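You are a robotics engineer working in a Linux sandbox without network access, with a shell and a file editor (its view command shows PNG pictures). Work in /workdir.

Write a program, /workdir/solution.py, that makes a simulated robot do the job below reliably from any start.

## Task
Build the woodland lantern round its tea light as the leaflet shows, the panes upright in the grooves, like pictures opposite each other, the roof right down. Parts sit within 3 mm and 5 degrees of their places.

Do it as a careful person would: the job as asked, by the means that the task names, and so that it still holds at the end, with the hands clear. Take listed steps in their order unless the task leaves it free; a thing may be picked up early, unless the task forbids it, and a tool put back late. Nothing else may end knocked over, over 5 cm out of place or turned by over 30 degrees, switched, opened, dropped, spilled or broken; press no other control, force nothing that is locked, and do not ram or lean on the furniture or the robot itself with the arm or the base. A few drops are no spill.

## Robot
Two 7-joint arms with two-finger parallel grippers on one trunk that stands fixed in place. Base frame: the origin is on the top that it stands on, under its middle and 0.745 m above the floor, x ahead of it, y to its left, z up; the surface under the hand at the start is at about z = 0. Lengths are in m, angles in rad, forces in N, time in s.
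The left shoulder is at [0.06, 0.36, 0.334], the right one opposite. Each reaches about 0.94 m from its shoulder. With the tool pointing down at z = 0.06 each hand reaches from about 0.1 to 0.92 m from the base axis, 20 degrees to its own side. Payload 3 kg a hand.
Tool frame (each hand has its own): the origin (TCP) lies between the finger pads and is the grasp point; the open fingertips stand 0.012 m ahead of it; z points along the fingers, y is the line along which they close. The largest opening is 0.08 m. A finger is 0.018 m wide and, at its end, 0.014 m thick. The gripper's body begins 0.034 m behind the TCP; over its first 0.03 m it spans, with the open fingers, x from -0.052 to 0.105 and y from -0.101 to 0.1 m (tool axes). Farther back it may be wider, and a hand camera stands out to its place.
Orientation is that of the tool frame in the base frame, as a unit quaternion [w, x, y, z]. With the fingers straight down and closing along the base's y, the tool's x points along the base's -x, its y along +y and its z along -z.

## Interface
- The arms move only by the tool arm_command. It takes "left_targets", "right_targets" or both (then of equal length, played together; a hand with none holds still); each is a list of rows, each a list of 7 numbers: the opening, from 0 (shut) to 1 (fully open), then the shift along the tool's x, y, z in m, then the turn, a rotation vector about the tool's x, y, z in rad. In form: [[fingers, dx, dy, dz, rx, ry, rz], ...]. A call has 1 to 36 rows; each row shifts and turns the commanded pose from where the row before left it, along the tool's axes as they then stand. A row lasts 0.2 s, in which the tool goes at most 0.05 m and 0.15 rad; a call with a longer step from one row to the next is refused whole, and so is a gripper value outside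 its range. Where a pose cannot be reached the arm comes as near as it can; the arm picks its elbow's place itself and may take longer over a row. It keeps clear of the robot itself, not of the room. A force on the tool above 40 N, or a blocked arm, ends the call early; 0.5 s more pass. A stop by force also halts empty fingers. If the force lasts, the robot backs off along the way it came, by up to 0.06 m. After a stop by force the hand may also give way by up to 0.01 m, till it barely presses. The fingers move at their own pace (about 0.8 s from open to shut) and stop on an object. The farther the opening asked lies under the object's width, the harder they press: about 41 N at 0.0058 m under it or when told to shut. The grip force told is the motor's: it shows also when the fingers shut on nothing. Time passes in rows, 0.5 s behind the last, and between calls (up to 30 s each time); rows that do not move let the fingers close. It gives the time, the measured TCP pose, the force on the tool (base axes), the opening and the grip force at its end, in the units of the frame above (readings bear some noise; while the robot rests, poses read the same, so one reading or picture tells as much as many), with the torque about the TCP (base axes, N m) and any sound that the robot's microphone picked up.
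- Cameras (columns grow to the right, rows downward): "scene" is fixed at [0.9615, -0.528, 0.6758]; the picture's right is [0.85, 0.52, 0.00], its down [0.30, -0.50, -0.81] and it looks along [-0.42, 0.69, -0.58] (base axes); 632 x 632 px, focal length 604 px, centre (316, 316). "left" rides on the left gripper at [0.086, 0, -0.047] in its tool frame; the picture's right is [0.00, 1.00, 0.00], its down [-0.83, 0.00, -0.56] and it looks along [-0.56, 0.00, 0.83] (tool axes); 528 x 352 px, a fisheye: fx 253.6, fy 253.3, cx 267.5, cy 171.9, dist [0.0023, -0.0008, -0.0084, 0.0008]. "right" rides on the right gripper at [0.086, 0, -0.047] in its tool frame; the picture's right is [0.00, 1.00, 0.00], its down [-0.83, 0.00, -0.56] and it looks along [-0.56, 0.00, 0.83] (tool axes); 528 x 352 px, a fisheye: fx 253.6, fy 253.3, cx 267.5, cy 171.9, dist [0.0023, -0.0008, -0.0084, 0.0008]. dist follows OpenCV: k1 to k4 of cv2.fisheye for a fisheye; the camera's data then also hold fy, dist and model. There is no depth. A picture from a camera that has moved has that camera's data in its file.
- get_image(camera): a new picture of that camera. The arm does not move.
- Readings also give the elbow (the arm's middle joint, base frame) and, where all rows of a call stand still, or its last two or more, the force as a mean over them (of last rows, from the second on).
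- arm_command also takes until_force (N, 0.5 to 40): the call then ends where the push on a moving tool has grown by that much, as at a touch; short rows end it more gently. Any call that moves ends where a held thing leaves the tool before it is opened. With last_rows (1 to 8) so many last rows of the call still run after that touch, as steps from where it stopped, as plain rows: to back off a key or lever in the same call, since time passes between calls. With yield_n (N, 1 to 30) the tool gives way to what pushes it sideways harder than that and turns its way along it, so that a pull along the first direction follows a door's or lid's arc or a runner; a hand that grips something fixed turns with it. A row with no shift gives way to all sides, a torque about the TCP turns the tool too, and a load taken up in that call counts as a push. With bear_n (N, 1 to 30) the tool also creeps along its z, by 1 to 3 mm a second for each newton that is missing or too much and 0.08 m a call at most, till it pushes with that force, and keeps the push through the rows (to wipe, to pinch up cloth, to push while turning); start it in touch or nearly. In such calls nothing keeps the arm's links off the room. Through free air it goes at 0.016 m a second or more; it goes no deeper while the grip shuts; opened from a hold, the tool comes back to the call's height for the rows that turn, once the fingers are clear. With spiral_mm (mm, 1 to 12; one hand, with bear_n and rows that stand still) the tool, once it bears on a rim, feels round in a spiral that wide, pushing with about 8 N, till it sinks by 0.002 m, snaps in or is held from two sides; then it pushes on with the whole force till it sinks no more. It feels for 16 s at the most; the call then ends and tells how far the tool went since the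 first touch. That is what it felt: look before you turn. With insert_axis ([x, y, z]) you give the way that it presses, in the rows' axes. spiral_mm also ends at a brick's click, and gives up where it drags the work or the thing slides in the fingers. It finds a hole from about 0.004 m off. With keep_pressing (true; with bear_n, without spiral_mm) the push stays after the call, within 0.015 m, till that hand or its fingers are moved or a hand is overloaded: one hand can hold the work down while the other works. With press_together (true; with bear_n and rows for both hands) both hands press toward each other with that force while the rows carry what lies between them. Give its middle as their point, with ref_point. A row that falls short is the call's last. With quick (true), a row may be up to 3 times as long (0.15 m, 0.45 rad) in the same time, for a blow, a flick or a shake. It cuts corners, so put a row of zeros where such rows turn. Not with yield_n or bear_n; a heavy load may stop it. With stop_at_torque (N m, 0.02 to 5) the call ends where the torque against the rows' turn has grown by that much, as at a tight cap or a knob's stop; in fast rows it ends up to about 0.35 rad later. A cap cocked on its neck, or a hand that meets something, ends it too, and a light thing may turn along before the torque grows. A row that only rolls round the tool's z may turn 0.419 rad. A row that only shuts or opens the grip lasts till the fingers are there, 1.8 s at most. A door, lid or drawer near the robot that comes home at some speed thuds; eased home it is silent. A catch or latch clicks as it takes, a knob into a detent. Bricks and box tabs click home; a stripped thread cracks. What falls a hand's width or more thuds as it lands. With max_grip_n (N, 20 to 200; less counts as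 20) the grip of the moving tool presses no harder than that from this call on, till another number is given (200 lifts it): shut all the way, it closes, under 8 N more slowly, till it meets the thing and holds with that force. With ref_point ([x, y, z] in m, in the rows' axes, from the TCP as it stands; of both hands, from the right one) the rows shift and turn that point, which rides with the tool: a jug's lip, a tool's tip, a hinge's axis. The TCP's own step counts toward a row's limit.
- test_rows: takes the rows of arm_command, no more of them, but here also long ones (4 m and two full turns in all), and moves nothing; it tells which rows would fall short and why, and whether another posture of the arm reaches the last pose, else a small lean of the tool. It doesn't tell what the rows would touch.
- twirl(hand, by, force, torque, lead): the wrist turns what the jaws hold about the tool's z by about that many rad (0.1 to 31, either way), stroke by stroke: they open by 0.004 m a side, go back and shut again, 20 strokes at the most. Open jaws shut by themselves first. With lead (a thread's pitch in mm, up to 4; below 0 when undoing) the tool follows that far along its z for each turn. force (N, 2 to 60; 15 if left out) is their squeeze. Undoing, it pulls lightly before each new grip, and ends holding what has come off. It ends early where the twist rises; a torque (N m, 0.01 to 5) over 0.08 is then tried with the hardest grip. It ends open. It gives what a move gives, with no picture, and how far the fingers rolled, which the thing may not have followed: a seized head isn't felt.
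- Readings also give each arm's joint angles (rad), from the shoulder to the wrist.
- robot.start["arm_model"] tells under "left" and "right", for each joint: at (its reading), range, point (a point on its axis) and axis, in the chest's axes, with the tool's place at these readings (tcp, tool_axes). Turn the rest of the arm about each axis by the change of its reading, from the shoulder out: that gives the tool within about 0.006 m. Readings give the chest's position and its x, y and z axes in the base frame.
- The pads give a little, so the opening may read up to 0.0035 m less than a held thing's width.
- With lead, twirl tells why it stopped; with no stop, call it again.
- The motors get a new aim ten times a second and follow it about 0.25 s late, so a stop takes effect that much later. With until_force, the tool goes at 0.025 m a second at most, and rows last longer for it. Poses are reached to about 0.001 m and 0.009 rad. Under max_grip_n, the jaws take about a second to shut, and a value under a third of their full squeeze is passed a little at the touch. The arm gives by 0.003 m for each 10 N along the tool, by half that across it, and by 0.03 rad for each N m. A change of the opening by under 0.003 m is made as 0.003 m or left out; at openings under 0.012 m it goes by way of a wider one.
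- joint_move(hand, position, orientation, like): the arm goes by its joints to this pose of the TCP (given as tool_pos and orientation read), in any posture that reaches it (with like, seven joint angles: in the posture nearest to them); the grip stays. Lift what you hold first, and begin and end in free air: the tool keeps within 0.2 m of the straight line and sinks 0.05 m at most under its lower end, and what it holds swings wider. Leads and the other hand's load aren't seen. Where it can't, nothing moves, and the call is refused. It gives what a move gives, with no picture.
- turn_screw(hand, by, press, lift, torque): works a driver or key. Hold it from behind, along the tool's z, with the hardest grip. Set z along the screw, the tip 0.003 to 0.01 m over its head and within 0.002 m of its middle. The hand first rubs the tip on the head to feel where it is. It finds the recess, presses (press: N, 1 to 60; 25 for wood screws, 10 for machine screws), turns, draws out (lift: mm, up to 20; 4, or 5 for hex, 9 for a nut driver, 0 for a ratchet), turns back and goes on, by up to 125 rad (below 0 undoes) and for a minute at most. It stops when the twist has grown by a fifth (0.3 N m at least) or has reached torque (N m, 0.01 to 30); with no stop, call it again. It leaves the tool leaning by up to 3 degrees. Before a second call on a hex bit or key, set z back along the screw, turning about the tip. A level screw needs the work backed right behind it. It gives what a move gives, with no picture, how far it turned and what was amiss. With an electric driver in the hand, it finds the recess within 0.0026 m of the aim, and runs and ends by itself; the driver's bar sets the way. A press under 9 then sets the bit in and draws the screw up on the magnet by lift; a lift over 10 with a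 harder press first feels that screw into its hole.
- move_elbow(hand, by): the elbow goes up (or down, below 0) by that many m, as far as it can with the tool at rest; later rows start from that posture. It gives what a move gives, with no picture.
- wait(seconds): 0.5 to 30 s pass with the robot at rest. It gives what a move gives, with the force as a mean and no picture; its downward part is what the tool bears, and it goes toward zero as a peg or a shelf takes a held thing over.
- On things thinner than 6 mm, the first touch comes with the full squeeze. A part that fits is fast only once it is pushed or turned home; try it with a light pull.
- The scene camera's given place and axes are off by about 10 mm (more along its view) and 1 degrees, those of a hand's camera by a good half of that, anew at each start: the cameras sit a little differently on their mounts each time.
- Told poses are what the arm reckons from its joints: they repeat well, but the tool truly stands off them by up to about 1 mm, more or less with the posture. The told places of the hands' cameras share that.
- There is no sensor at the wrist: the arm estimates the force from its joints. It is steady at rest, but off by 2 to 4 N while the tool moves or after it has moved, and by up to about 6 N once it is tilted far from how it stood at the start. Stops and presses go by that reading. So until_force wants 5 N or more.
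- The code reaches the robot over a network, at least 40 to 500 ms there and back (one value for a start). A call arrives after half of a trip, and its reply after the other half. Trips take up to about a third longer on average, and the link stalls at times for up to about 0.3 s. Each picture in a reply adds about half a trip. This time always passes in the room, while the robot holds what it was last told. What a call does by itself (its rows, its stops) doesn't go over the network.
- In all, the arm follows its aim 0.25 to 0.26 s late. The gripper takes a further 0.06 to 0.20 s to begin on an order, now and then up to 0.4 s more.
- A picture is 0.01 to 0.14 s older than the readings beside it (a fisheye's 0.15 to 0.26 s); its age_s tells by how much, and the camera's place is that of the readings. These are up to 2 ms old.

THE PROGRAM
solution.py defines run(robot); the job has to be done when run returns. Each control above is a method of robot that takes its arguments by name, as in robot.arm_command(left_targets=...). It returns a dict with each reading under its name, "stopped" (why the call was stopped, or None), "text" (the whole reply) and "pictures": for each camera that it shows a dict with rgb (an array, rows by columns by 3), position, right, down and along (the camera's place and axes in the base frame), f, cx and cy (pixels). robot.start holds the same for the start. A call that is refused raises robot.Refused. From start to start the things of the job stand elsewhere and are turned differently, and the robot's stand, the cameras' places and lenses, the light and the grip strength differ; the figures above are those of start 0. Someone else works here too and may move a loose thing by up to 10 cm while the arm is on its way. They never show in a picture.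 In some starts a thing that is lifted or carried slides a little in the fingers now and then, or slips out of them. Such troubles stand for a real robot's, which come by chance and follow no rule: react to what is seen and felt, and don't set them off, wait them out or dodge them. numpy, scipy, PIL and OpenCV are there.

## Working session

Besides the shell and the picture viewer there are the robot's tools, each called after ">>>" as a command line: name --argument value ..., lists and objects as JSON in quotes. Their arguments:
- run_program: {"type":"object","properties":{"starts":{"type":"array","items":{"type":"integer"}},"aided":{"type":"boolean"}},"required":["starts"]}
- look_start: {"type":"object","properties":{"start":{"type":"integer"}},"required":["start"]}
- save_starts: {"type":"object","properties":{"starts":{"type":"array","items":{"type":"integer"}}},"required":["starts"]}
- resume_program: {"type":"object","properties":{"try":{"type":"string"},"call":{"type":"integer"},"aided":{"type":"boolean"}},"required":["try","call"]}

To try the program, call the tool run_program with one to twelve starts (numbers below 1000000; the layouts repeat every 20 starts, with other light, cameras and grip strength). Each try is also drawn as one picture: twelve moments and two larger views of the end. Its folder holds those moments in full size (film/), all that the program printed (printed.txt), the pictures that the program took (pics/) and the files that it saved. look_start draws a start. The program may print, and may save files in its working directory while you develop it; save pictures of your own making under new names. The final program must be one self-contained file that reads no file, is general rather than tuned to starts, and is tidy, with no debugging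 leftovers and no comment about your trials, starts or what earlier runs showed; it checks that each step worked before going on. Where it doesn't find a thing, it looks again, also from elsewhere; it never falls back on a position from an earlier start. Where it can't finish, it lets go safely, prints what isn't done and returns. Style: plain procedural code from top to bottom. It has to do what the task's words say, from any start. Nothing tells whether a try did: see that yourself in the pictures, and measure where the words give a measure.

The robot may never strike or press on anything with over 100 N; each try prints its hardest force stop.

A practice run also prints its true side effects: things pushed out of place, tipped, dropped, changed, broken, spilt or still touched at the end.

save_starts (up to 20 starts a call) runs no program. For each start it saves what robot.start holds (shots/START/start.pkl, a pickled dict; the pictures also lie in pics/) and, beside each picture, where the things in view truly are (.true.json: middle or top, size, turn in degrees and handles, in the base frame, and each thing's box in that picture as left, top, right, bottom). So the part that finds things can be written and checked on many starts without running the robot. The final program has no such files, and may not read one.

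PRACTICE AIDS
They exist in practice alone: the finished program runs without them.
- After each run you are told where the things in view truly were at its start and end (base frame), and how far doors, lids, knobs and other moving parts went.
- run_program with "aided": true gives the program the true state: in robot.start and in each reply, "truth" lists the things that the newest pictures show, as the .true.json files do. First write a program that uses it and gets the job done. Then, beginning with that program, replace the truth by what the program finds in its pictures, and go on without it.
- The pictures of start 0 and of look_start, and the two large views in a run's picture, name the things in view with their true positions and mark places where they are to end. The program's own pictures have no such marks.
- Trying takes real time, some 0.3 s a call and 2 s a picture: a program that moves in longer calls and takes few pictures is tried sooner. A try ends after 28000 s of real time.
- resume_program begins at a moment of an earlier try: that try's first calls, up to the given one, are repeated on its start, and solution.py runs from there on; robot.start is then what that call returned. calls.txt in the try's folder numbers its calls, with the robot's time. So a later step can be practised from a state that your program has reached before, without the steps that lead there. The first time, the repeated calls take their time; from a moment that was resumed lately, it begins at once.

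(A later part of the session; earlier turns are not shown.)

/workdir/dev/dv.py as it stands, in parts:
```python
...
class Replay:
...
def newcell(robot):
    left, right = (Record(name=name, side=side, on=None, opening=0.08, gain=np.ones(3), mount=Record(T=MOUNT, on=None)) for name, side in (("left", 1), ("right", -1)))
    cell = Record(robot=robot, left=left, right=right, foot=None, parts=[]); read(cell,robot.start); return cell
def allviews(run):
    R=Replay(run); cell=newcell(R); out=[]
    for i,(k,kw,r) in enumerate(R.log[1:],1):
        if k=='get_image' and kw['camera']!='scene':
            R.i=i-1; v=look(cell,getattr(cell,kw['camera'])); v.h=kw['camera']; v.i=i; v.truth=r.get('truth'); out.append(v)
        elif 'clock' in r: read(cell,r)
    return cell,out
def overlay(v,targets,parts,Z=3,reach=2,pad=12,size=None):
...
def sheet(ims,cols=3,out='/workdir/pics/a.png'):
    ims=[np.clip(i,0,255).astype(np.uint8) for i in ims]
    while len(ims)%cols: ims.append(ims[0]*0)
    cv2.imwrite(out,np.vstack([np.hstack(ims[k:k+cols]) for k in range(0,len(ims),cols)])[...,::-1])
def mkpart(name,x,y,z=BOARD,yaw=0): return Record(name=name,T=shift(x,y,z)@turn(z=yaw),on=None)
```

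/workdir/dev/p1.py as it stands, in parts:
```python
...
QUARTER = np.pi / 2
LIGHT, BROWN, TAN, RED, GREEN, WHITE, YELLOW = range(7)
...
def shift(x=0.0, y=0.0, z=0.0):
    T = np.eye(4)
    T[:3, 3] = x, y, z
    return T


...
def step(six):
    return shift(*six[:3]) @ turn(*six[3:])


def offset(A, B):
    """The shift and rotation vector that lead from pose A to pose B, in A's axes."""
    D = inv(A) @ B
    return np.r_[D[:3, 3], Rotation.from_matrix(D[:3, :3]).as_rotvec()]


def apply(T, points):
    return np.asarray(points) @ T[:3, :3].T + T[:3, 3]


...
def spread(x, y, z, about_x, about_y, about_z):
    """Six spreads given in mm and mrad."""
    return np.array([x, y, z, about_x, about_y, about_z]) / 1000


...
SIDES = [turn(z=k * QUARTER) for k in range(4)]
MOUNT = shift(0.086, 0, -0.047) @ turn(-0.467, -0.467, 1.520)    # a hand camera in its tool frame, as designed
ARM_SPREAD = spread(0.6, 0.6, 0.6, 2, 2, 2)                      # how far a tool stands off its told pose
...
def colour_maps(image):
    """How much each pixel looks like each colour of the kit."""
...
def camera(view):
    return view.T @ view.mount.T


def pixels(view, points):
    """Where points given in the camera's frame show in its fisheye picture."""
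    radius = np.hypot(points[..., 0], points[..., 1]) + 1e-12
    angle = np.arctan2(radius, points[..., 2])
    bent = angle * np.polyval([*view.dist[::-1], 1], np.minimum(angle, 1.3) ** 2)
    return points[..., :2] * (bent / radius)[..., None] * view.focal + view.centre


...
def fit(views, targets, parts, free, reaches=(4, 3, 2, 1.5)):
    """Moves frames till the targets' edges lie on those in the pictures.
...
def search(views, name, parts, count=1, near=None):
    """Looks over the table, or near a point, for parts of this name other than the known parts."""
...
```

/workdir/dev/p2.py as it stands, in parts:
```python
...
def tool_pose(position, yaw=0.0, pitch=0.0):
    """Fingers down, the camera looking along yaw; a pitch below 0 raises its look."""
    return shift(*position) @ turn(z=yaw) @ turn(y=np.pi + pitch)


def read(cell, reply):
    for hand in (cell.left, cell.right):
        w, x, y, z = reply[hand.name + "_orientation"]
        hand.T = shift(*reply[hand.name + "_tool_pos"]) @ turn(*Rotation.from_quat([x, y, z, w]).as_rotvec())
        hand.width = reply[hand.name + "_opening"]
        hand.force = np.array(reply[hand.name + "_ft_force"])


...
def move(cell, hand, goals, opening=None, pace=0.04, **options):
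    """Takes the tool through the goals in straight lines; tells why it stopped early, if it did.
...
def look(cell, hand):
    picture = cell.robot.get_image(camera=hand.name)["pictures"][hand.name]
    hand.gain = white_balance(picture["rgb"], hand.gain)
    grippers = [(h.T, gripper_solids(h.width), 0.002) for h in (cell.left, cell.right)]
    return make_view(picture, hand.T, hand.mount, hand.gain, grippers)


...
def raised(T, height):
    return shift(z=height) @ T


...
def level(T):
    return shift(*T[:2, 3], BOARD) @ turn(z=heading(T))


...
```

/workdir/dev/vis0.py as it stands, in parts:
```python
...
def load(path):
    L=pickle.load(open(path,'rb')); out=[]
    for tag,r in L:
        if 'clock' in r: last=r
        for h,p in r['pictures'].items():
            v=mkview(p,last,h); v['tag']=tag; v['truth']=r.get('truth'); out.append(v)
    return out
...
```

```bash
cd /workdir; cut -c1-190 runs/010_start6/log.txt
```

```text
 20 cal left 7 [-3.7 -1.5 -6. -5.5 -3.8 5.9] [539.9 98.7 9. ]
 34 cal right 7 [3.8 6.1 -4.9 -0.4 1.4 -1.6] [539.9 100.5 9. ]
 34 stock foot 0.98 [540. 100.] roof 0.91 [572. 351.] tea  0.76 [680. 187.] fir  0.74 [464. -65.] fir  0.64 [ 559. -171.] toad 0.89 [ 464. -171.] toad 0.78 [559. -66.] post 0.80 [460. 384.] 
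 34 tea light left
 37   look 0.58 [680.8 184.8 9.1]
 40   grip 0.0367 [0.9 0.1 0.7 -0.9 4.4 -1.5]
 44   gauge [0.75 0.97 0.53 0.38] seat [-2.4 0.6 33.9 2. 0.3 2.4] hand [-0.4 -0.2 1.6 0.3 -4.3 -0.1]
 47   gauge [0.67 0.95 0.8 0.36] seat [-11.9 -0.3 13.2 0.8 378.6 2.2] hand [-11.5 -0.1 4.3 -0.2 374.1 -0. ]
 47   line None 11.95
 50   gauge [0.68 0.97 0.8 0.4 ] seat [1.2 0.2 12. 1.2 16.6 -2.3] hand [-10.3 0. 3.5 -0.8 386.8 0.1]
 50   line None 1.18
 53   gauge [0.62 0.93 0.73 0.4 ] seat [0.1 0.4 9.8 0.3 3.9 5.4] hand [-9.8 0. 3.1 -1.4 393.1 0.2]
 53   line None 0.4
 54   lower 9.8 stopped in row 3 (left hand): the force on the tool changed  [-0.6 -0.3 0.5] [542.5 98.1 47.5]
 56   gauge [0.55 0.93 0.8 0.32] seat [1.4 -0.1 4.8 -0.7 11.3 5.2] hand [-8.9 0.1 3.1 -2.3 400.3 0.3]
 56   enter -2.053893819657748 1.35
 59   gauge [0.65 0.95 0.8 0.38] seat [1.4 0.4 16.3 -1.3 8.2 5.2] hand [-9.3 0. 3.2 -2.8 397.3 0.4]
 62   gauge [0.65 0.96 0.8 0.32] seat [-0.1 0.8 11.3 4.4 2.5 6. ] hand [-9. 0. 3. -3.4 398.5 0.5]
 62   line None 0.82
 63   lower 11.3 stopped in row 3 (left hand): the force on the tool changed  [-0.3 0. 0.4] [540.9 99.4 47.1]
 65   gauge [0.56 0.93 0.73 0.32] seat [-0.5 0. 4.3 4.1 2.8 4.1] hand [-9.1 -0.1 3.2 -3.8 398.7 0.6]
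 65   enter -2.58251112507336 0.54
 68   gauge [0.7 0.95 0.8 0.41] seat [-0.4 0.7 16.3 3.4 7.1 5.3] hand [-8.9 -0. 3.2 -4.3 403. 0.7]
 71   gauge [0.71 0.96 0.8 0.36] seat [0. 0.7 11.1 3.2 12.4 7.1] hand [-8.4 -0. 2.9 -4.8 408.4 0.8]
 71   line None 0.69
 72   lower 11.1 stopped in row 3 (left hand): the force on the tool changed  [-2.4 -0.8 2.1] [540.7 99.9 46.9]
 74   gauge [0.52 0.94 0.8 0.27] seat [-0.3 -0.4 5.3 2.8 17.4 4.1] hand [-7.9 0. 3.1 -5.2 412.8 0.9]
 74   enter -1.4189704346109422 0.34
 77   gauge [0.67 0.97 0.8 0.38] seat [-1.6 0.1 16.4 -1.2 -11.1 -1.6] hand [-9.8 -0.1 3.9 -5.5 390.2 0.9]
 80   gauge [0.61 0.94 0.8 0.36] seat [0.4 -0.1 10.5 -1.7 7.4 -1.1] hand [-9.3 -0.1 3.5 -6.3 395.7 1. ]
 80   line None 0.41
 81   lower 10.5 stopped in row 3 (left hand): the force on the tool changed  [-0.2 -0.9 1.6] [541.8 98.7 46.9]
 83   gauge [0.58 0.96 0.8 0.36] seat [-0. -0.3 4.3 -2.2 12. -2.5] hand [-9. -0.1 3.5 -7. 400.4 1.2]
 83   enter -2.49808143196015 0.27
 86   gauge [0.66 0.95 0.8 0.32] seat [0.2 0.5 16.2 -2.9 9.1 -2.9] hand [-9.1 -0.1 3.6 -7.6 397.4 1.3]
 89   gauge [0.63 0.98 0.8 0.32] seat [1.5 -0.1 10.9 8.3 -53.7 5.3] hand [-7.6 0.1 2.8 -0.9 339.7 0.1]
 89   line None 1.54
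 92   gauge [0.66 0.95 0.8 0.45] seat [-0.4 0.5 11. 0.4 -4.1 -3.4] hand [-7.8 -0. 3. -1.1 339.2 0.1]
 92   line None 0.53
 93   lower 11.0 stopped in row 3 (left hand): the force on the tool changed  [-1.2 0.6 1.1] [541.2 99.2 46.2]
 95   gauge [0.6 0.95 0.8 0.41] seat [0.4 -0.1 3.5 -0.2 3.2 -1.2] hand [-7. 0. 2.6 -1.7 346.5 0.2]
 95   enter -3.493128080025533 0.35
 96   lower 5.5 stopped in row 2 (left hand): the force on the tool changed  [-0.8 -0.2 1.4] [541.3 99.1 46.1]
 97   lower 5.4 None [-2.2 0.4 11.7] [541.3 99.1 46. ]
 98   lower 5.2 None [-6. 2.1 23.1] [541.3 99.1 45.9]
 99   lower 5.1 None [-7.1 4.4 28.5] [542.1 98.7 43.5]
101   gauge [0.56 0.97 0.73 0.32] seat [1.1 -0.4 3.7 -1.8 -4. -1.6] hand [-6. -0. 5. -1.8 349.8 0.2]
105   gauge [0.76 0.99 0.38 0.52] seat [3.3 -0.1 4.6 9.7 -25.9 -1.8]
105 NOT SEATED
105 post left
107   look 0.94 [460.3 244.4 9. ]
110   grip 0.0161 [0.1 -0.6 -0.5 -2.8 2.8 -1.4]
114   gauge [0.81 0.96 0.84 0.6 ] seat [-0.7 0.9 43.2 4.8 5.7 -1.6] hand [-1. -0.2 1. -1.9 9.5 -0.2]
117   gauge [0.83 0.98 0.87 0.69] seat [0.6 0.5 18. 6.5 -10.4 -4. ] hand [-0.6 -0.2 1.3 -2. -0.7 -0.4]
117   line None 0.68
120   gauge [0.8 0.97 0.83 0.61] seat [-0.3 -0.1 18.3 -0.3 2.8 5.6] hand [-0.5 -0.3 1.2 -2.8 0.6 -1. ]
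120   line None 0.38
121   lower 20.3 stopped in row 6 (left hand): the force on the tool changed  [-0.5 -0.5 2.6] [581.3 138.8 98.7]
123   gauge [0.85 0.99 0.83 0.57] seat [0.4 -0.3 0.3 2.3 13.2 -4.2] hand [-1.3 -0.2 1.2 -2.3 11. -1.1]
123   enter -13.60048929369661 0.46
127   gauge [0.88 0.99 0.87 0.66] seat [0.3 -0.4 0.2 -6. -0.2 -10. ]
127 post left
129   look 0.98 [459.8 290.7 9. ]
132   grip 0.0161 [-0.4 -0.4 -0.8 -0. 2.8 2.5]
136   gauge [0.96 0.99 0.86 0.91] seat [-1.9 -0.5 43.7 -5.3 -0.2 -0.2] hand [-0.8 -0.2 0.4 -1.8 -2.7 0.8]
139   gauge [0.97 0.98 0.89 0.88] seat [0.1 -0.9 17.5 1.8 0.4 0.4] hand [-0.5 -0.3 0.5 -2.8 -3.6 1.1]
139   line None 0.89
142   gauge [0.96 0.98 0.89 0.74] seat [-0.1 0.4 18.5 3.7 -2.1 2.4] hand [-0.3 -0.3 0.5 -2.9 -5.9 1.9]
142   line None 0.39
143   lower 20.5 None [-2. 0.4 8.1] [501.5 138.5 99.6]
145   gauge [0.92 0.99 0.88 0.76] seat [-0.2 0. 0.5 4.7 -0.1 7.8] hand [-0. -0.2 0.5 -1.9 -7.9 2.8]
145   enter -13.469493884478418 0.22
149   gauge [0.97 0.99 0.88 0.81] seat [-0.6 0.3 0.2 -2.8 8.3 9.3]
149 post left
151   look 0.8 [459.9 336.8 9. ]
154   grip 0.0161 [-0.2 -0.2 0. -1.5 4.2 -1.4]
158   gauge [0.87 0.99 0.86 0.86] seat [-1. -0.5 40.9 2.3 4.1 -0.9] hand [-1.3 -0.4 1.5 -3.9 0.1 -0.4]
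161   gauge [0.93 1. 0.85 0.91] seat [0.3 0.5 18.4 6.3 -0.1 -1.7] hand [-1.4 -0.4 1.4 -4. 1.9 -2. ]
161   line None 0.5
162   lower 20.4 stopped in row 6 (left hand): the force on the tool changed  [-0.4 0.2 2.5] [581.7 59.6 98.8]
164   gauge [0.93 1. 0.82 0.94] seat [-0.5 -0. 0.3 7.1 7.6 -8.7] hand [-2.1 -0.3 1.3 -3.1 9.3 -3.1]
164   enter -13.60347887353228 0.62
168   gauge [0.83 1. 0.85 0.82] seat [0.5 0. 0.3 0.6 -1.6 -24.8]
168 post left
170   look 0.82 [461. 383.4 9.1]
173   grip 0.0161 [-0.5 0.2 -0.2 -8. -2. -1.5]
177   gauge [0.95 1. 0.86 0.99] seat [-1.2 -0.2 40.8 -0.2 6.4 -0.1] hand [-1.5 -0.4 0.7 -4.7 8.3 1.2]
180   gauge [0.94 1. 0.88 0.98] seat [0.9 0.6 18.1 2.3 -6.8 -0.8] hand [-1.1 -0.4 0.9 -4.1 1.5 1.4]
180   line None 0.91
183   gauge [0.95 1. 0.89 0.97] seat [0.8 0.7 18.3 2.5 -6.2 -1.3] hand [-1.2 -0.4 0.9 -4. 2. 1.7]
183   line None 0.82
186   gauge [0.99 0.99 0.87 0.96] seat [-0.4 -0.7 18.3 0.8 1.8 0.6] hand [-1.3 -0.4 0.9 -3.7 2. 1.9]
186   line None 0.66
189   gauge [0.96 0.99 0.88 0.96] seat [-0.7 0.2 18.1 0.6 1.5 0.2] hand [-1.2 -0.3 0.9 -3.7 1.6 2.1]
189   line None 0.66
192   gauge [0.94 0.99 0.88 0.95] seat [0.3 0.5 18. 0.6 1.2 0.7] hand [-1.3 -0.4 0.9 -3.7 1.3 1.7]
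192   line None 0.5
193   lower 20.0 None [-2.6 0.8 8.7] [503.1 59.1 99.8]
195   gauge [0.97 1. 0.86 0.99] seat [-0.2 0.1 0.5 -0.6 7.9 0.5] hand [-1.5 -0.3 0.8 -3.1 6.2 1.5]
195   enter -13.344025116563795 0.23
199   gauge [0.97 1. 0.92 0.98] seat [-0. -0.1 0.4 -1.7 1.3 -5.2]
199 fir pane right
202   look 0.96 [464.8 -64.7 9. ]
205   grip 0.0031 [-0.5 -0.1 0.2 7.1 1.4 -0.8]
209   gauge [0.99 1. 0.78 0.94] seat [0.9 -1.3 116.2 -3. -2.6 -4.9] hand [-0.6 0.6 2.7 1.1 -9.8 -2.1]
212   gauge [0.91 0.99 0.82 0.96] seat [1. -0.8 88.2 -2.6 10.9 -6.3] hand [-1.1 0.6 1.6 1.6 3.8 -3.1]
212   line None 0.79
215   gauge [0.94 1. 0.8 0.96] seat [0.9 -0.6 89.8 -2. 1.9 -2.4] hand [-0.5 0.3 1.8 -0.6 3.3 -4.6]
215   line None 0.47
216   lower 10.8 None [-0.3 1.4 1.3] [500.6 101. 173.4]
218   gauge [0.96 1. 0.87 0.96] seat [1.3 -0.5 79.1 -4. -3. -6.8] hand [-0.4 -0. 1.2 -2.7 -1.5 -9.8]
218   enter -6.818552598220598 0.7
219   lower 81.1 None [-1.4 1. 7.7] [501.9 101. 94.7]
221   gauge [1. 0.97 0.4 0.13] seat [2.1 -1.2 -0.7 -3.6 41.4 -0.2] hand [0.6 0.3 0.9 -1.7 43.3 -0.9]
225   gauge [0.95 1. 1. 0.53] seat [2.1 -1.1 -1.5 -5.2 27.1 -0.5]
225 fir pane right
227   look 0.98 [559.7 -169.5 9. ]
230   grip 0.0031 [-0.7 0.1 0.3 4.2 1.4 3.1]
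234   gauge [0.95 1. 0.83 1. ] seat [0.8 0.3 113.6 0.4 -0.4 5.6] hand [-0.4 0.6 1.1 1.6 -1.9 -0.3]
237   gauge [0.92 1. 0.83 1. ] seat [0.8 -0.6 89.7 -2. 0.2 -1.7] hand [-0.6 0.3 1.2 -0.7 -1.2 -5.5]
237   line None 0.75
240   gauge [0.87 0.98 0.88 1. ] seat [0.6 -0.6 89.7 -1.5 0.4 -3.3] hand [-0.6 0.3 1.1 -0.2 -0.9 -7.1]
240   line None 0.83
243   gauge [0.93 0.98 0.86 1. ] seat [-0.5 -0.3 89.5 -5.4 -0.7 3.3] hand [-0.3 -0.1 1. -4.3 -2. -9.6]
243   line None 0.79
246   gauge [0.95 0.98 0.84 0.98] seat [0.6 0.4 90.4 3.6 1.4 0.8] hand [-0.2 -0.2 0.7 -3.6 -2.6 -11.8]
246   line None 0.36
247   lower 11.4 None [-0.7 1. -0.3] [580.5 101.4 173.1]
249   gauge [0.94 0.97 0.91 0.95] seat [0.4 0.3 78.7 3.6 1.9 3. ] hand [-0.6 -0.1 1.2 -3.7 -2. -11. ]
249   enter -7.246695667762393 0.56
250   lower 80.7 None [-1.3 -0.7 3.7] [580.4 101.5 94.6]
252   gauge [0.98 0.95 0.53 0.07] seat [-0. -0.4 -2.3 3.6 8.9 -5. ] hand [-0.6 -0.2 -0.5 -3.4 5.5 -10.1]
256   gauge [0.92 0.98 1. 0.4 ] seat [-0. -0.1 -1.7 -2.8 -0.8 4.2]
256 toadstool pane right
258   look 0.93 [559.5 -64.3 9. ]
261   grip 0.0031 [-0.1 -0.2 0.6 1.4 1.4 1.2]
265   gauge [0.97 1. 0.73 0.89] seat [-0.9 0.5 114.1 -2.5 -15.7 -12. ] hand [-0.8 0.6 2. -0.1 -7.5 -0.4]
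268   gauge [1. 0.98 0.73 0.8 ] seat [-1.1 0.5 90.4 -6.1 8.2 -4. ] hand [-1.4 0.6 1.8 -0.1 6.1 -0.7]
268   line None 0.73
271   gauge [0.86 0.95 0.77 0.95] seat [1.1 0.4 89.3 4. -4. -12.5] hand [-0.6 0.5 1.7 -0. 2.1 -0.1]
271   line None 1.56
274   gauge [1. 0.91 0.69 0.89] seat [0.5 0.2 90. 4.2 6.2 -3. ] hand [-0.3 0.5 1.4 0.4 4.5 -0.2]
274   line None 0.82
277   gauge [1. 0.95 0.72 0.87] seat [-2.4 0.4 90.2 -2.6 -5.3 -3.2] hand [-1.9 0.6 1.9 -0.4 0.7 -0.9]
277   line None 2.01
280   gauge [0.97 0.95 0.78 0.93] seat [0.7 -0.2 90.1 -4.7 6.3 -9.9] hand [-0.9 0.7 1.6 1.4 4.4 0.8]
280   line None 1.03
283   gauge [1. 0.98 0.73 0.93] seat [-2. 0.7 90. -1.9 -5. -0.9] hand [-1.9 0.7 2. 0.4 3.2 1.2]
283   line None 1.75
284   lower 11.0 None [-1.6 -0.4 1.1] [540. 60.4 172.6]
286   gauge [0.94 0.98 0.73 0.9 ] seat [-1.8 0.5 78.8 -0.3 1.2 -1.1] hand [-2.1 0.7 1.7 1.9 9.3 -0.7]
286   enter -7.149522995151344 1.4
287   lower 80.8 None [-1.4 -0.7 5. ] [541. 60.1 94.6]
289   gauge [0.96 0.93 0.07 0. ] seat [-21.8 -0.6 14.1 -4.2 348.2 -2.7] hand [-22.5 0.1 16. -0.7 352.6 -0.2]
290   lower 16.1 stopped in row 3 (right hand): the force on the tool changed [-0.8 0.2 0. ] [540.9 60.6 94.4]
291   lower 15.9 stopped in row 3 (right hand): the force on the tool changed [-1.1 1. 0.6] [540.6 60.2 94.4]
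292   lower 15.9 stopped in row 4 (right hand): the force on the tool changed [-1.1 0.5 1.5] [540.8 60.8 94.3]
296   gauge [0.94 0.97 0.38 0. ] seat [-19.7 0.6 17.3 16.1 374.9 0.9]
296 NOT SEATED
296 toadstool pane right
298   look 0.83 [464.5 -169.8 9. ]
301   grip 0.0031 [-0.1 0.4 -0.2 7.1 -1.4 -1.1]
305   gauge [0.95 0.98 0.63 0.79] seat [1.4 1.6 116.2 -4. -5.2 -6.1] hand [0.1 -0.1 0.6 -7.9 1. -2.1]
308   gauge [0.98 0.95 0.78 0.73] seat [0.4 0. 89.4 1.7 1.7 -4.4] hand [0.1 0.5 0.7 -0.3 7.7 0.3]
308   line None 0.25
309   lower 10.4 None [0. 0.9 1.1] [538.5 140.2 173.7]
311   gauge [0.93 0.97 0.75 0.79] seat [0.3 0.1 78.1 2.3 -4.6 -4.7] hand [1.3 0.4 0. 0.4 -1.1 -0.7]
311   enter -7.726602975516105 0.7
312   lower 80.1 None [-2.8 -0.4 2.4] [539. 140.4 95. ]
314   gauge [0.87 0.98 0. 0.2 ] seat [1.5 0.1 -2.1 1.7 -5.5 -3.6] hand [1.3 0.4 -1.1 0.3 -1.1 -0.7]
318   gauge [0.97 0.95 0.16 0.67] seat [1.6 -0.5 -3.1 11.8 -5.5 0.6]
318 roof left
321   look 0.89 [573.2 350.1 9. ]
324   grip 0.0209 [0.3 0.2 -0.1 -7.7 2. -6.7]
328   gauge [0.9 1. 0.8 0.84] seat [0.2 0.4 31.6 -1.5 0.7 -2.5] hand [0.5 -0.1 -3.6 -9.9 4.6 -3.1]
331   gauge [0.93 1. 0.81 0.6 ] seat [-0.7 0.2 10.7 3.2 2.9 7.1] hand [0.5 -0.1 -3.6 -7. 6.9 -3.4]
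331   line None 0.5
332   lower 10.7 None [-0.3 -0.8 1.6] [539.3 99.6 159.1]
334   gauge [1. 1. 0.84 0.69] seat [-0.3 0.2 -0.1 -2.5 2.3 6.9] hand [0.4 -0.1 -3.6 -10.6 8.3 -4.1]
334   enter -6.858801260971349 0.75
338   gauge [1. 1. 0.76 0.57] seat [-0.1 -0.3 -0.2 -11. 3.3 2.7]
340 done
```

View /workdir/runs/010_start6/film.png

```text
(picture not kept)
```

```bash
cd /workdir; cat > dev/ov.py <<'E'
exec(open('/workdir/dev/dv.py').read())
run=sys.argv[1]; D=pickle.load(open(f'/workdir/runs/{run}/drawn.pkl','rb')); R=Replay(run); ims=[]
def viewat(i):
    cell=newcell(R)
    read(cell,[r for k,kw,r in R.log[:i] if 'clock' in r][-1]); R.i=i-1
    return look(cell,getattr(cell,R.log[i][1]['camera']))
for a in sys.argv[3:]:
    views,targets,others=D[int(a)]
    T=[Record(name=n,T=t,on=None) for n,t in targets]; O=[Record(name=n,T=t,on=None) for n,t in others]
    for i,t,m in views:
        v=viewat(i); v.T=t; v.mount=Record(T=m,on=None); W=1800//int(sys.argv[2])
        im=overlay(v,T,T+O,Z=4,size=(W,W)); cv2.putText(im,a,(3,18),0,.7,(255,255,0),2); ims.append(im)
sheet(ims,int(sys.argv[2]))
E
python3 dev/ov.py 010_start6 4 44 105 221 277 289 331
```

```text
(no output)
```

View /workdir/pics/a.png

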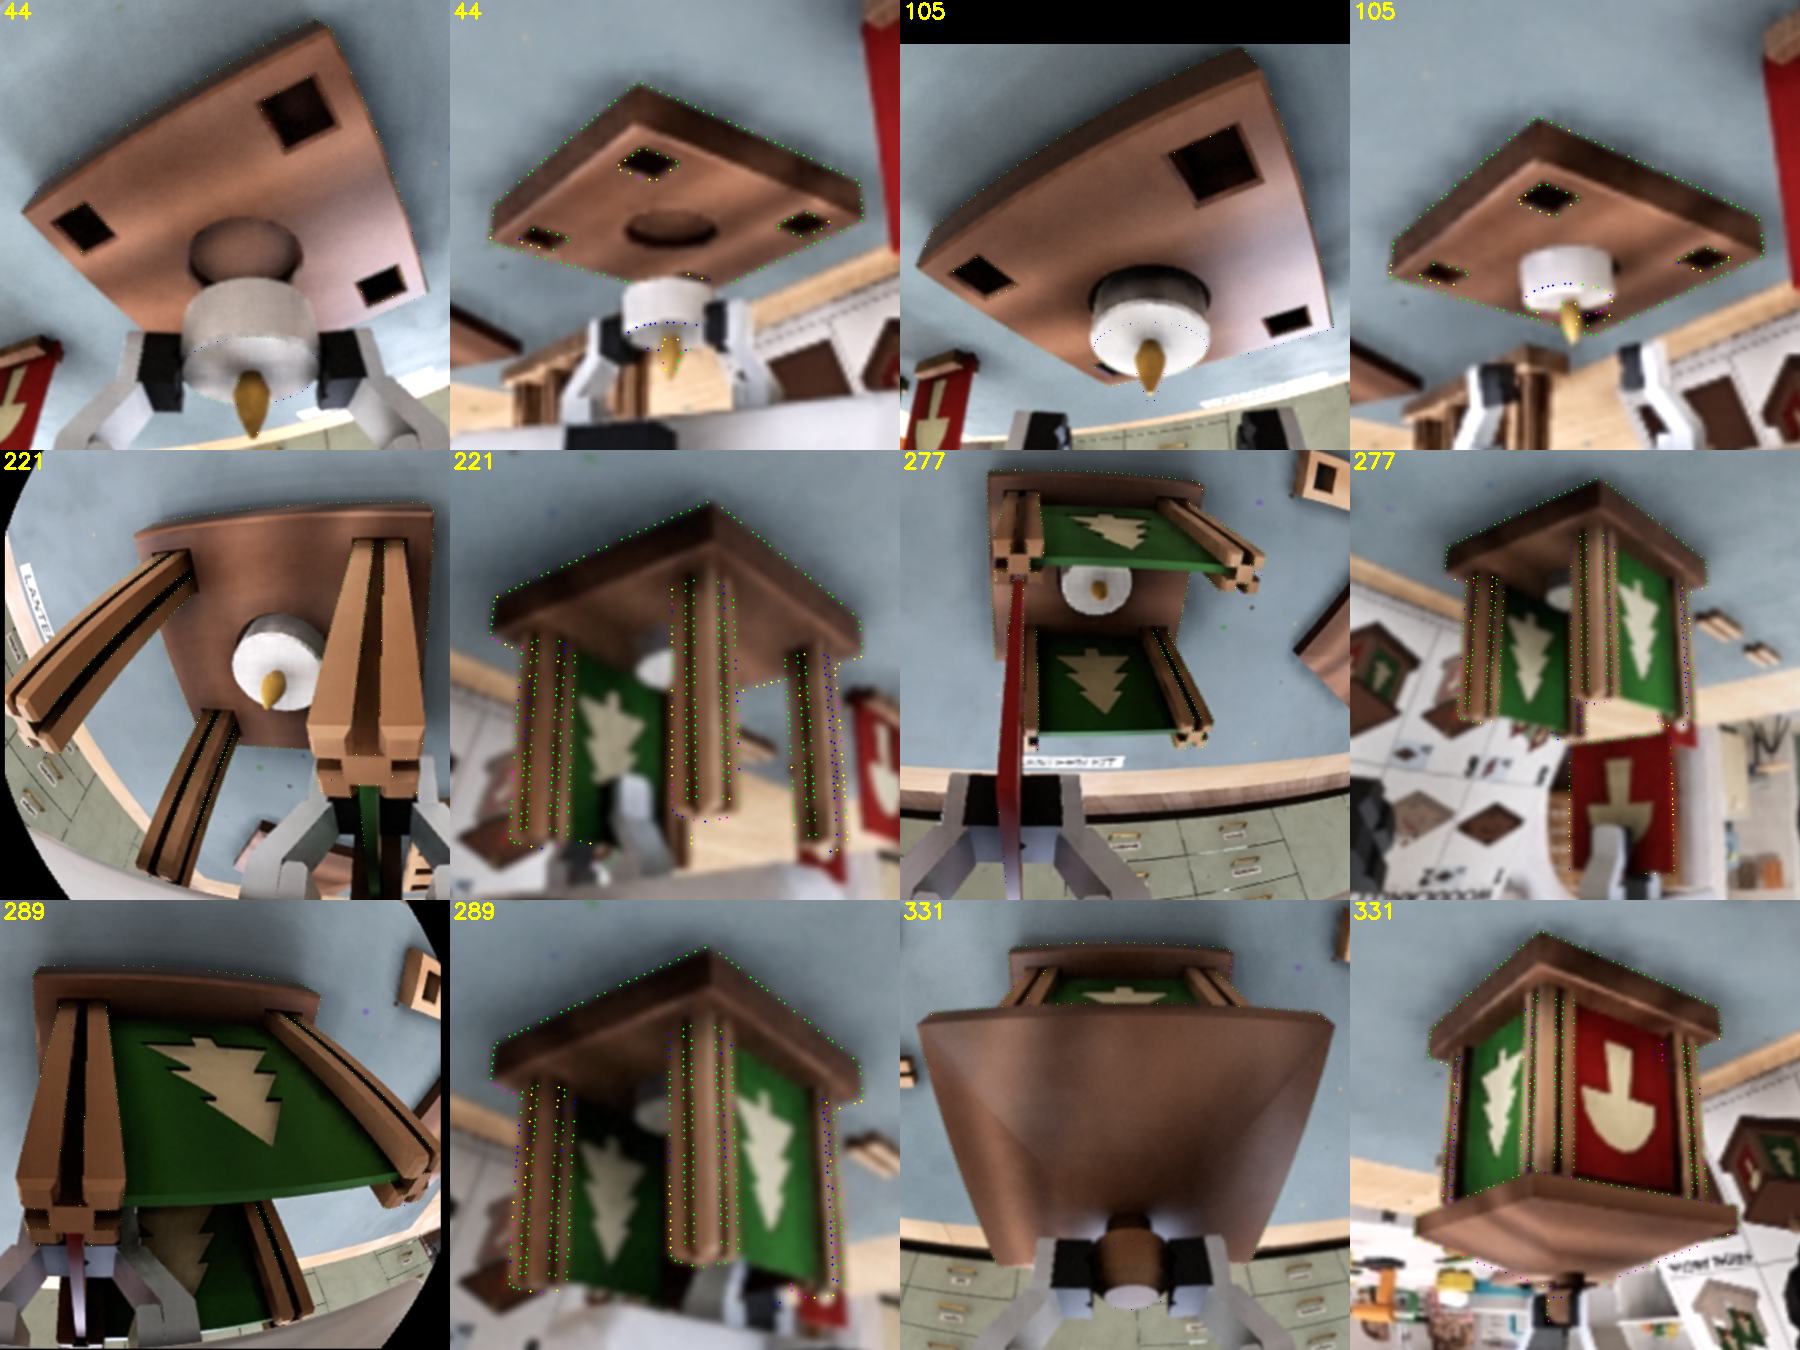

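```bash
cd /workdir; cat dev/p1.py dev/p2.py > solution.py; cat >> solution.py <<'E'

def run(robot):
    left, right = (Record(name=name, side=side, on=None, opening=0.08) for name, side in (("left", 1), ("right", -1)))
    cell = Record(robot=robot, left=left, right=right)
    read(cell, robot.start); left.aim, right.aim = left.T, right.T
    move(cell, left, [tool_pose((0.5, 0.35, 0.3))])
    h = right; rng = np.random.default_rng(0); out = open('log.txt', 'w')
    def err(G=None):
        G = h.aim if G is None else G
        e = offset(G @ shift(z=0.066), h.T @ shift(z=0.066)); return np.r_[e[:3], e[5]] * 1e3
    for yaw in (0, QUARTER):
        G = tool_pose((0.52, 0.0, 0.19), yaw)
        move(cell, h, [raised(G, 0.03), G])
        for ax in (0, 1):
            o = []
            for k in [1, 2, 3, 4, 5, 6, 5, 4, 3, 2, 1, 0]:
                move(cell, h, [G @ step(np.eye(6)[ax] * k * 0.0004)]); o.append(round(err(G)[ax], 1))
            print('steps', yaw, ax, *o, file=out)
        for mode in ('plain', 'diag', 'wobble'):
            E = []; D = []
            for k in range(8):
                Gk = G @ step(rng.normal(size=6) * [.001, .001, 0, .003, .003, .003])
                if mode == 'plain': goals = [raised(Gk, 0.008), Gk]
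                if mode == 'diag': goals = [Gk @ step(np.array([.004, .004, -.008, 0, 0, .03])), Gk]
                if mode == 'wobble':
                    goals = [Gk @ step(a * np.array([.003 * np.cos(2.1 * j), .003 * np.sin(2.1 * j), .002 * np.cos(2.1 * j + 1), .02 * np.cos(2.1 * j + 2), .02 * np.sin(2.1 * j + 2), .025 * np.sin(2.1 * j + .5)])) for j, a in enumerate(np.linspace(1, .1, 12))] + [Gk]
                move(cell, h, goals); a = err(); E.append(a)
                move(cell, h, [raised(h.aim, -0.005)], pace=0.004, until_force=8); D.append(err() - a)
            print(mode, yaw, 'mean', np.mean(E, 0).round(2), 'sd', np.std(E, 0).round(2), 'drift', np.mean(D, 0).round(2), np.std(D, 0).round(2), file=out)
    out.close()
E
cat > dev/z.py <<'E'
exec(open('dev/dv.py').read())
ims=[]
cell,V=allviews('009_start10'); cell.foot,=search(V[:1],'foot',[])
vs=[v for v in V if v.h=='right']
for view in vs:
    for seen in search([view], "foot", [], near=cell.foot.T[:3,3]):
        seen.T = min((seen.T @ T for T in SIDES), key=lambda T: norm(offset(T, cell.foot.T))); view.T = cell.foot.T @ inv(seen.T) @ view.T
        fit([view], [cell.foot], [], [(view, view.T, spread(15, 15, 15, 15, 15, 15))])
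fit(vs,[cell.foot],[],[(cell.foot, level(cell.foot.T), spread(20, 20, 0.4, 1, 1, 50)), (cell.right.mount, MOUNT, spread(8, 8, 8, 10, 10, 10))]+[(v,v.told,ARM_SPREAD) for v in vs])
v=V[11]
for name,y in(('fir pane',-.37),('toadstool pane',-.265)):
    p=mkpart(name,.51,y,yaw=QUARTER)
    fit([v],[p],[],[(p,p.T,spread(2,2,1,10,10,20))])
    X,Z=np.meshgrid(np.arange(-400,400)/1e4,np.arange(860,-40,-1)/1e4)
    uv=pixels(v,apply(inv(camera(v))@p.T,np.dstack([X,X*0-.002,Z])))
    im=cv2.remap(v.image,np.float32(uv),None,cv2.INTER_CUBIC)
    m=(colour_maps(np.maximum(im,0))[GREEN if 'fir' in name else RED]<.3)&(abs(X)<.032)&(Z>.0125)&(Z<.078)
    ch=im[...,0] if 'fir' in name else im[...,1]; m=(ch>(np.median(ch[m])+np.median(ch[~m&(abs(X)<.03)&(Z>.02)&(Z<.07)]))/2)&(abs(X)<.032)&(Z>.009)&(Z<.078)
    c=max(cv2.findContours(np.uint8(m),cv2.RETR_EXTERNAL,cv2.CHAIN_APPROX_NONE)[0],key=len); c=cv2.approxPolyDP(c,7,True)[:,0]
    print([(round((a-400)/10,1),round((860-b)/10,1)) for a,b in c.tolist()])
    im=np.uint8(np.clip(im,0,255)); 
    for k in range(0,900,100): cv2.line(im,(0,860-k),(800,860-k),(0,0,255)); cv2.line(im,(k,0),(k,900),(0,0,255))
    ims.append(im)
sheet([cv2.resize(i,None,fx=.7,fy=.7) for i in ims],2)
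E
python3 dev/z.py
```

```text
[(0.1, 70.5), (-10.9, 54.2), (-10.5, 53.2), (-7.6, 52.8), (-7.5, 51.4), (-16.7, 39.3), (-16.3, 38.3), (-10.7, 38.0), (-10.2, 37.0), (-21.3, 21.9), (-4.3, 21.0), (-2.9, 13.5), (3.4, 14.3), (4.6, 21.2), (20.3, 21.3), (21.0, 22.1), (10.2, 36.8), (10.8, 38.1), (16.4, 38.9), (7.6, 51.2), (7.7, 53.0), (10.4, 53.1), (10.7, 54.0)]
[(-1.2, 67.9), (-8.5, 65.9), (-16.5, 59.6), (-21.2, 52.5), (-22.9, 43.3), (-21.4, 41.7), (-7.0, 41.1), (-8.2, 15.4), (6.0, 15.3), (7.5, 17.0), (5.4, 40.9), (8.6, 41.8), (20.1, 41.5), (21.7, 43.2), (20.0, 52.5), (14.2, 61.3), (8.0, 65.8)]
```

View /workdir/pics/a.png

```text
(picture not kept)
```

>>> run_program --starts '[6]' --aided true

```text
start 6: the program ran to its end; ended at 189 s after 147 calls; force stops 0; side effects: none; picture: runs/011_start6/film.png
truly, at the start (base frame, m): electric tea light middle [0.68, 0.186, 0.028], turned 48.0 degrees; grooved post middle [0.46, 0.246, 0.059], turned 90.0 degrees; grooved post middle [0.46, 0.292, 0.059], turned 90.0 degrees; grooved post middle [0.46, 0.338, 0.059], turned 90.0 degrees; grooved post middle [0.46, 0.384, 0.059], turned 90.0 degrees; fir pane middle [0.465, -0.065, 0.05], turned 90.0 degrees; toadstool pane middle [0.465, -0.17, 0.05], turned 90.0 degrees; toadstool pane middle [0.56, -0.065, 0.05], turned 90.0 degrees; fir pane middle [0.56, -0.17, 0.05], turned 90.0 degrees; lantern roof middle [0.573, 0.351, 0.036], turned -30.0 degrees; lantern foot middle [0.54, 0.1, 0.019], turned 90.0 degrees; lantern kit board middle [0.575, 0.1, 0.012], turned 90.0 degrees; lantern leaflet middle [0.279, 0.064, 0.133], turned 92.0 degrees
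truly, at the end (base frame, m): electric tea light middle [0.68, 0.186, 0.028], turned 48.0 degrees; grooved post middle [0.46, 0.246, 0.059], turned 90.0 degrees; grooved post middle [0.46, 0.292, 0.059], turned 90.0 degrees; grooved post middle [0.46, 0.338, 0.059], turned 90.0 degrees; grooved post middle [0.46, 0.384, 0.059], turned 90.0 degrees; fir pane middle [0.465, -0.065, 0.05], turned 90.0 degrees; toadstool pane middle [0.465, -0.17, 0.05], turned 90.0 degrees; toadstool pane middle [0.56, -0.065, 0.05], turned 90.0 degrees; fir pane middle [0.56, -0.17, 0.05], turned 90.0 degrees; lantern roof middle [0.573, 0.351, 0.036], turned -30.0 degrees; lantern foot middle [0.54, 0.1, 0.019], turned 90.0 degrees; lantern kit board middle [0.575, 0.1, 0.012], turned 90.0 degrees; lantern leaflet middle [0.279, 0.064, 0.133], turned 92.0 degrees
```

```bash
cd /workdir; cat runs/011_start6/log.txt
```

```text
steps 0 0 0.7 0.7 0.7 1.8 1.7 1.8 1.8 1.7 1.7 0.3 0.4 -0.1
steps 0 1 -0.2 1.1 1.1 1.1 2.3 2.2 2.2 2.2 0.8 0.9 -0.0 -0.0
plain 0 mean [-0.12  0.13 -0.49  0.82] sd [0.1  0.19 0.27 1.98] drift [ 0.17 -0.02  0.06 -1.5 ] [0.15 0.17 0.21 0.87]
diag 0 mean [ 0.17 -0.16 -0.39  1.88] sd [0.33 0.42 0.27 1.3 ] drift [-0.03 -0.02  0.05 -0.  ] [0.5  0.46 0.15 0.  ]
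wobble 0 mean [-0.95  0.28 -0.01 -0.25] sd [0.41 0.47 0.31 1.63] drift [ 0.14  0.05 -0.11  0.  ] [0.47 0.13 0.36 0.  ]
steps 1.5707963267948966 0 -0.1 0.8 0.7 0.7 1.8 1.8 1.8 1.8 0.7 0.7 0.7 -0.2
steps 1.5707963267948966 1 -0.5 -0.5 0.4 0.5 0.5 1.5 1.5 0.5 0.3 -0.5 -0.4 -1.2
plain 1.5707963267948966 mean [-0.48 -1.1   0.47  0.19] sd [0.37 0.27 0.26 2.04] drift [ 0.14  0.08 -0.11 -0.  ] [0.4  0.3  0.29 0.  ]
diag 1.5707963267948966 mean [-0.79 -1.14  0.46  1.46] sd [0.4  0.3  0.39 1.63] drift [ 0.06 -0.11 -0.07 -0.18] [0.3  0.37 0.4  0.47]
wobble 1.5707963267948966 mean [-1.6  -1.02  0.71 -0.75] sd [0.49 0.35 0.36 2.78] drift [ 0.06 -0.01  0.04 -0.71] [0.28 0.18 0.4  1.22]
```

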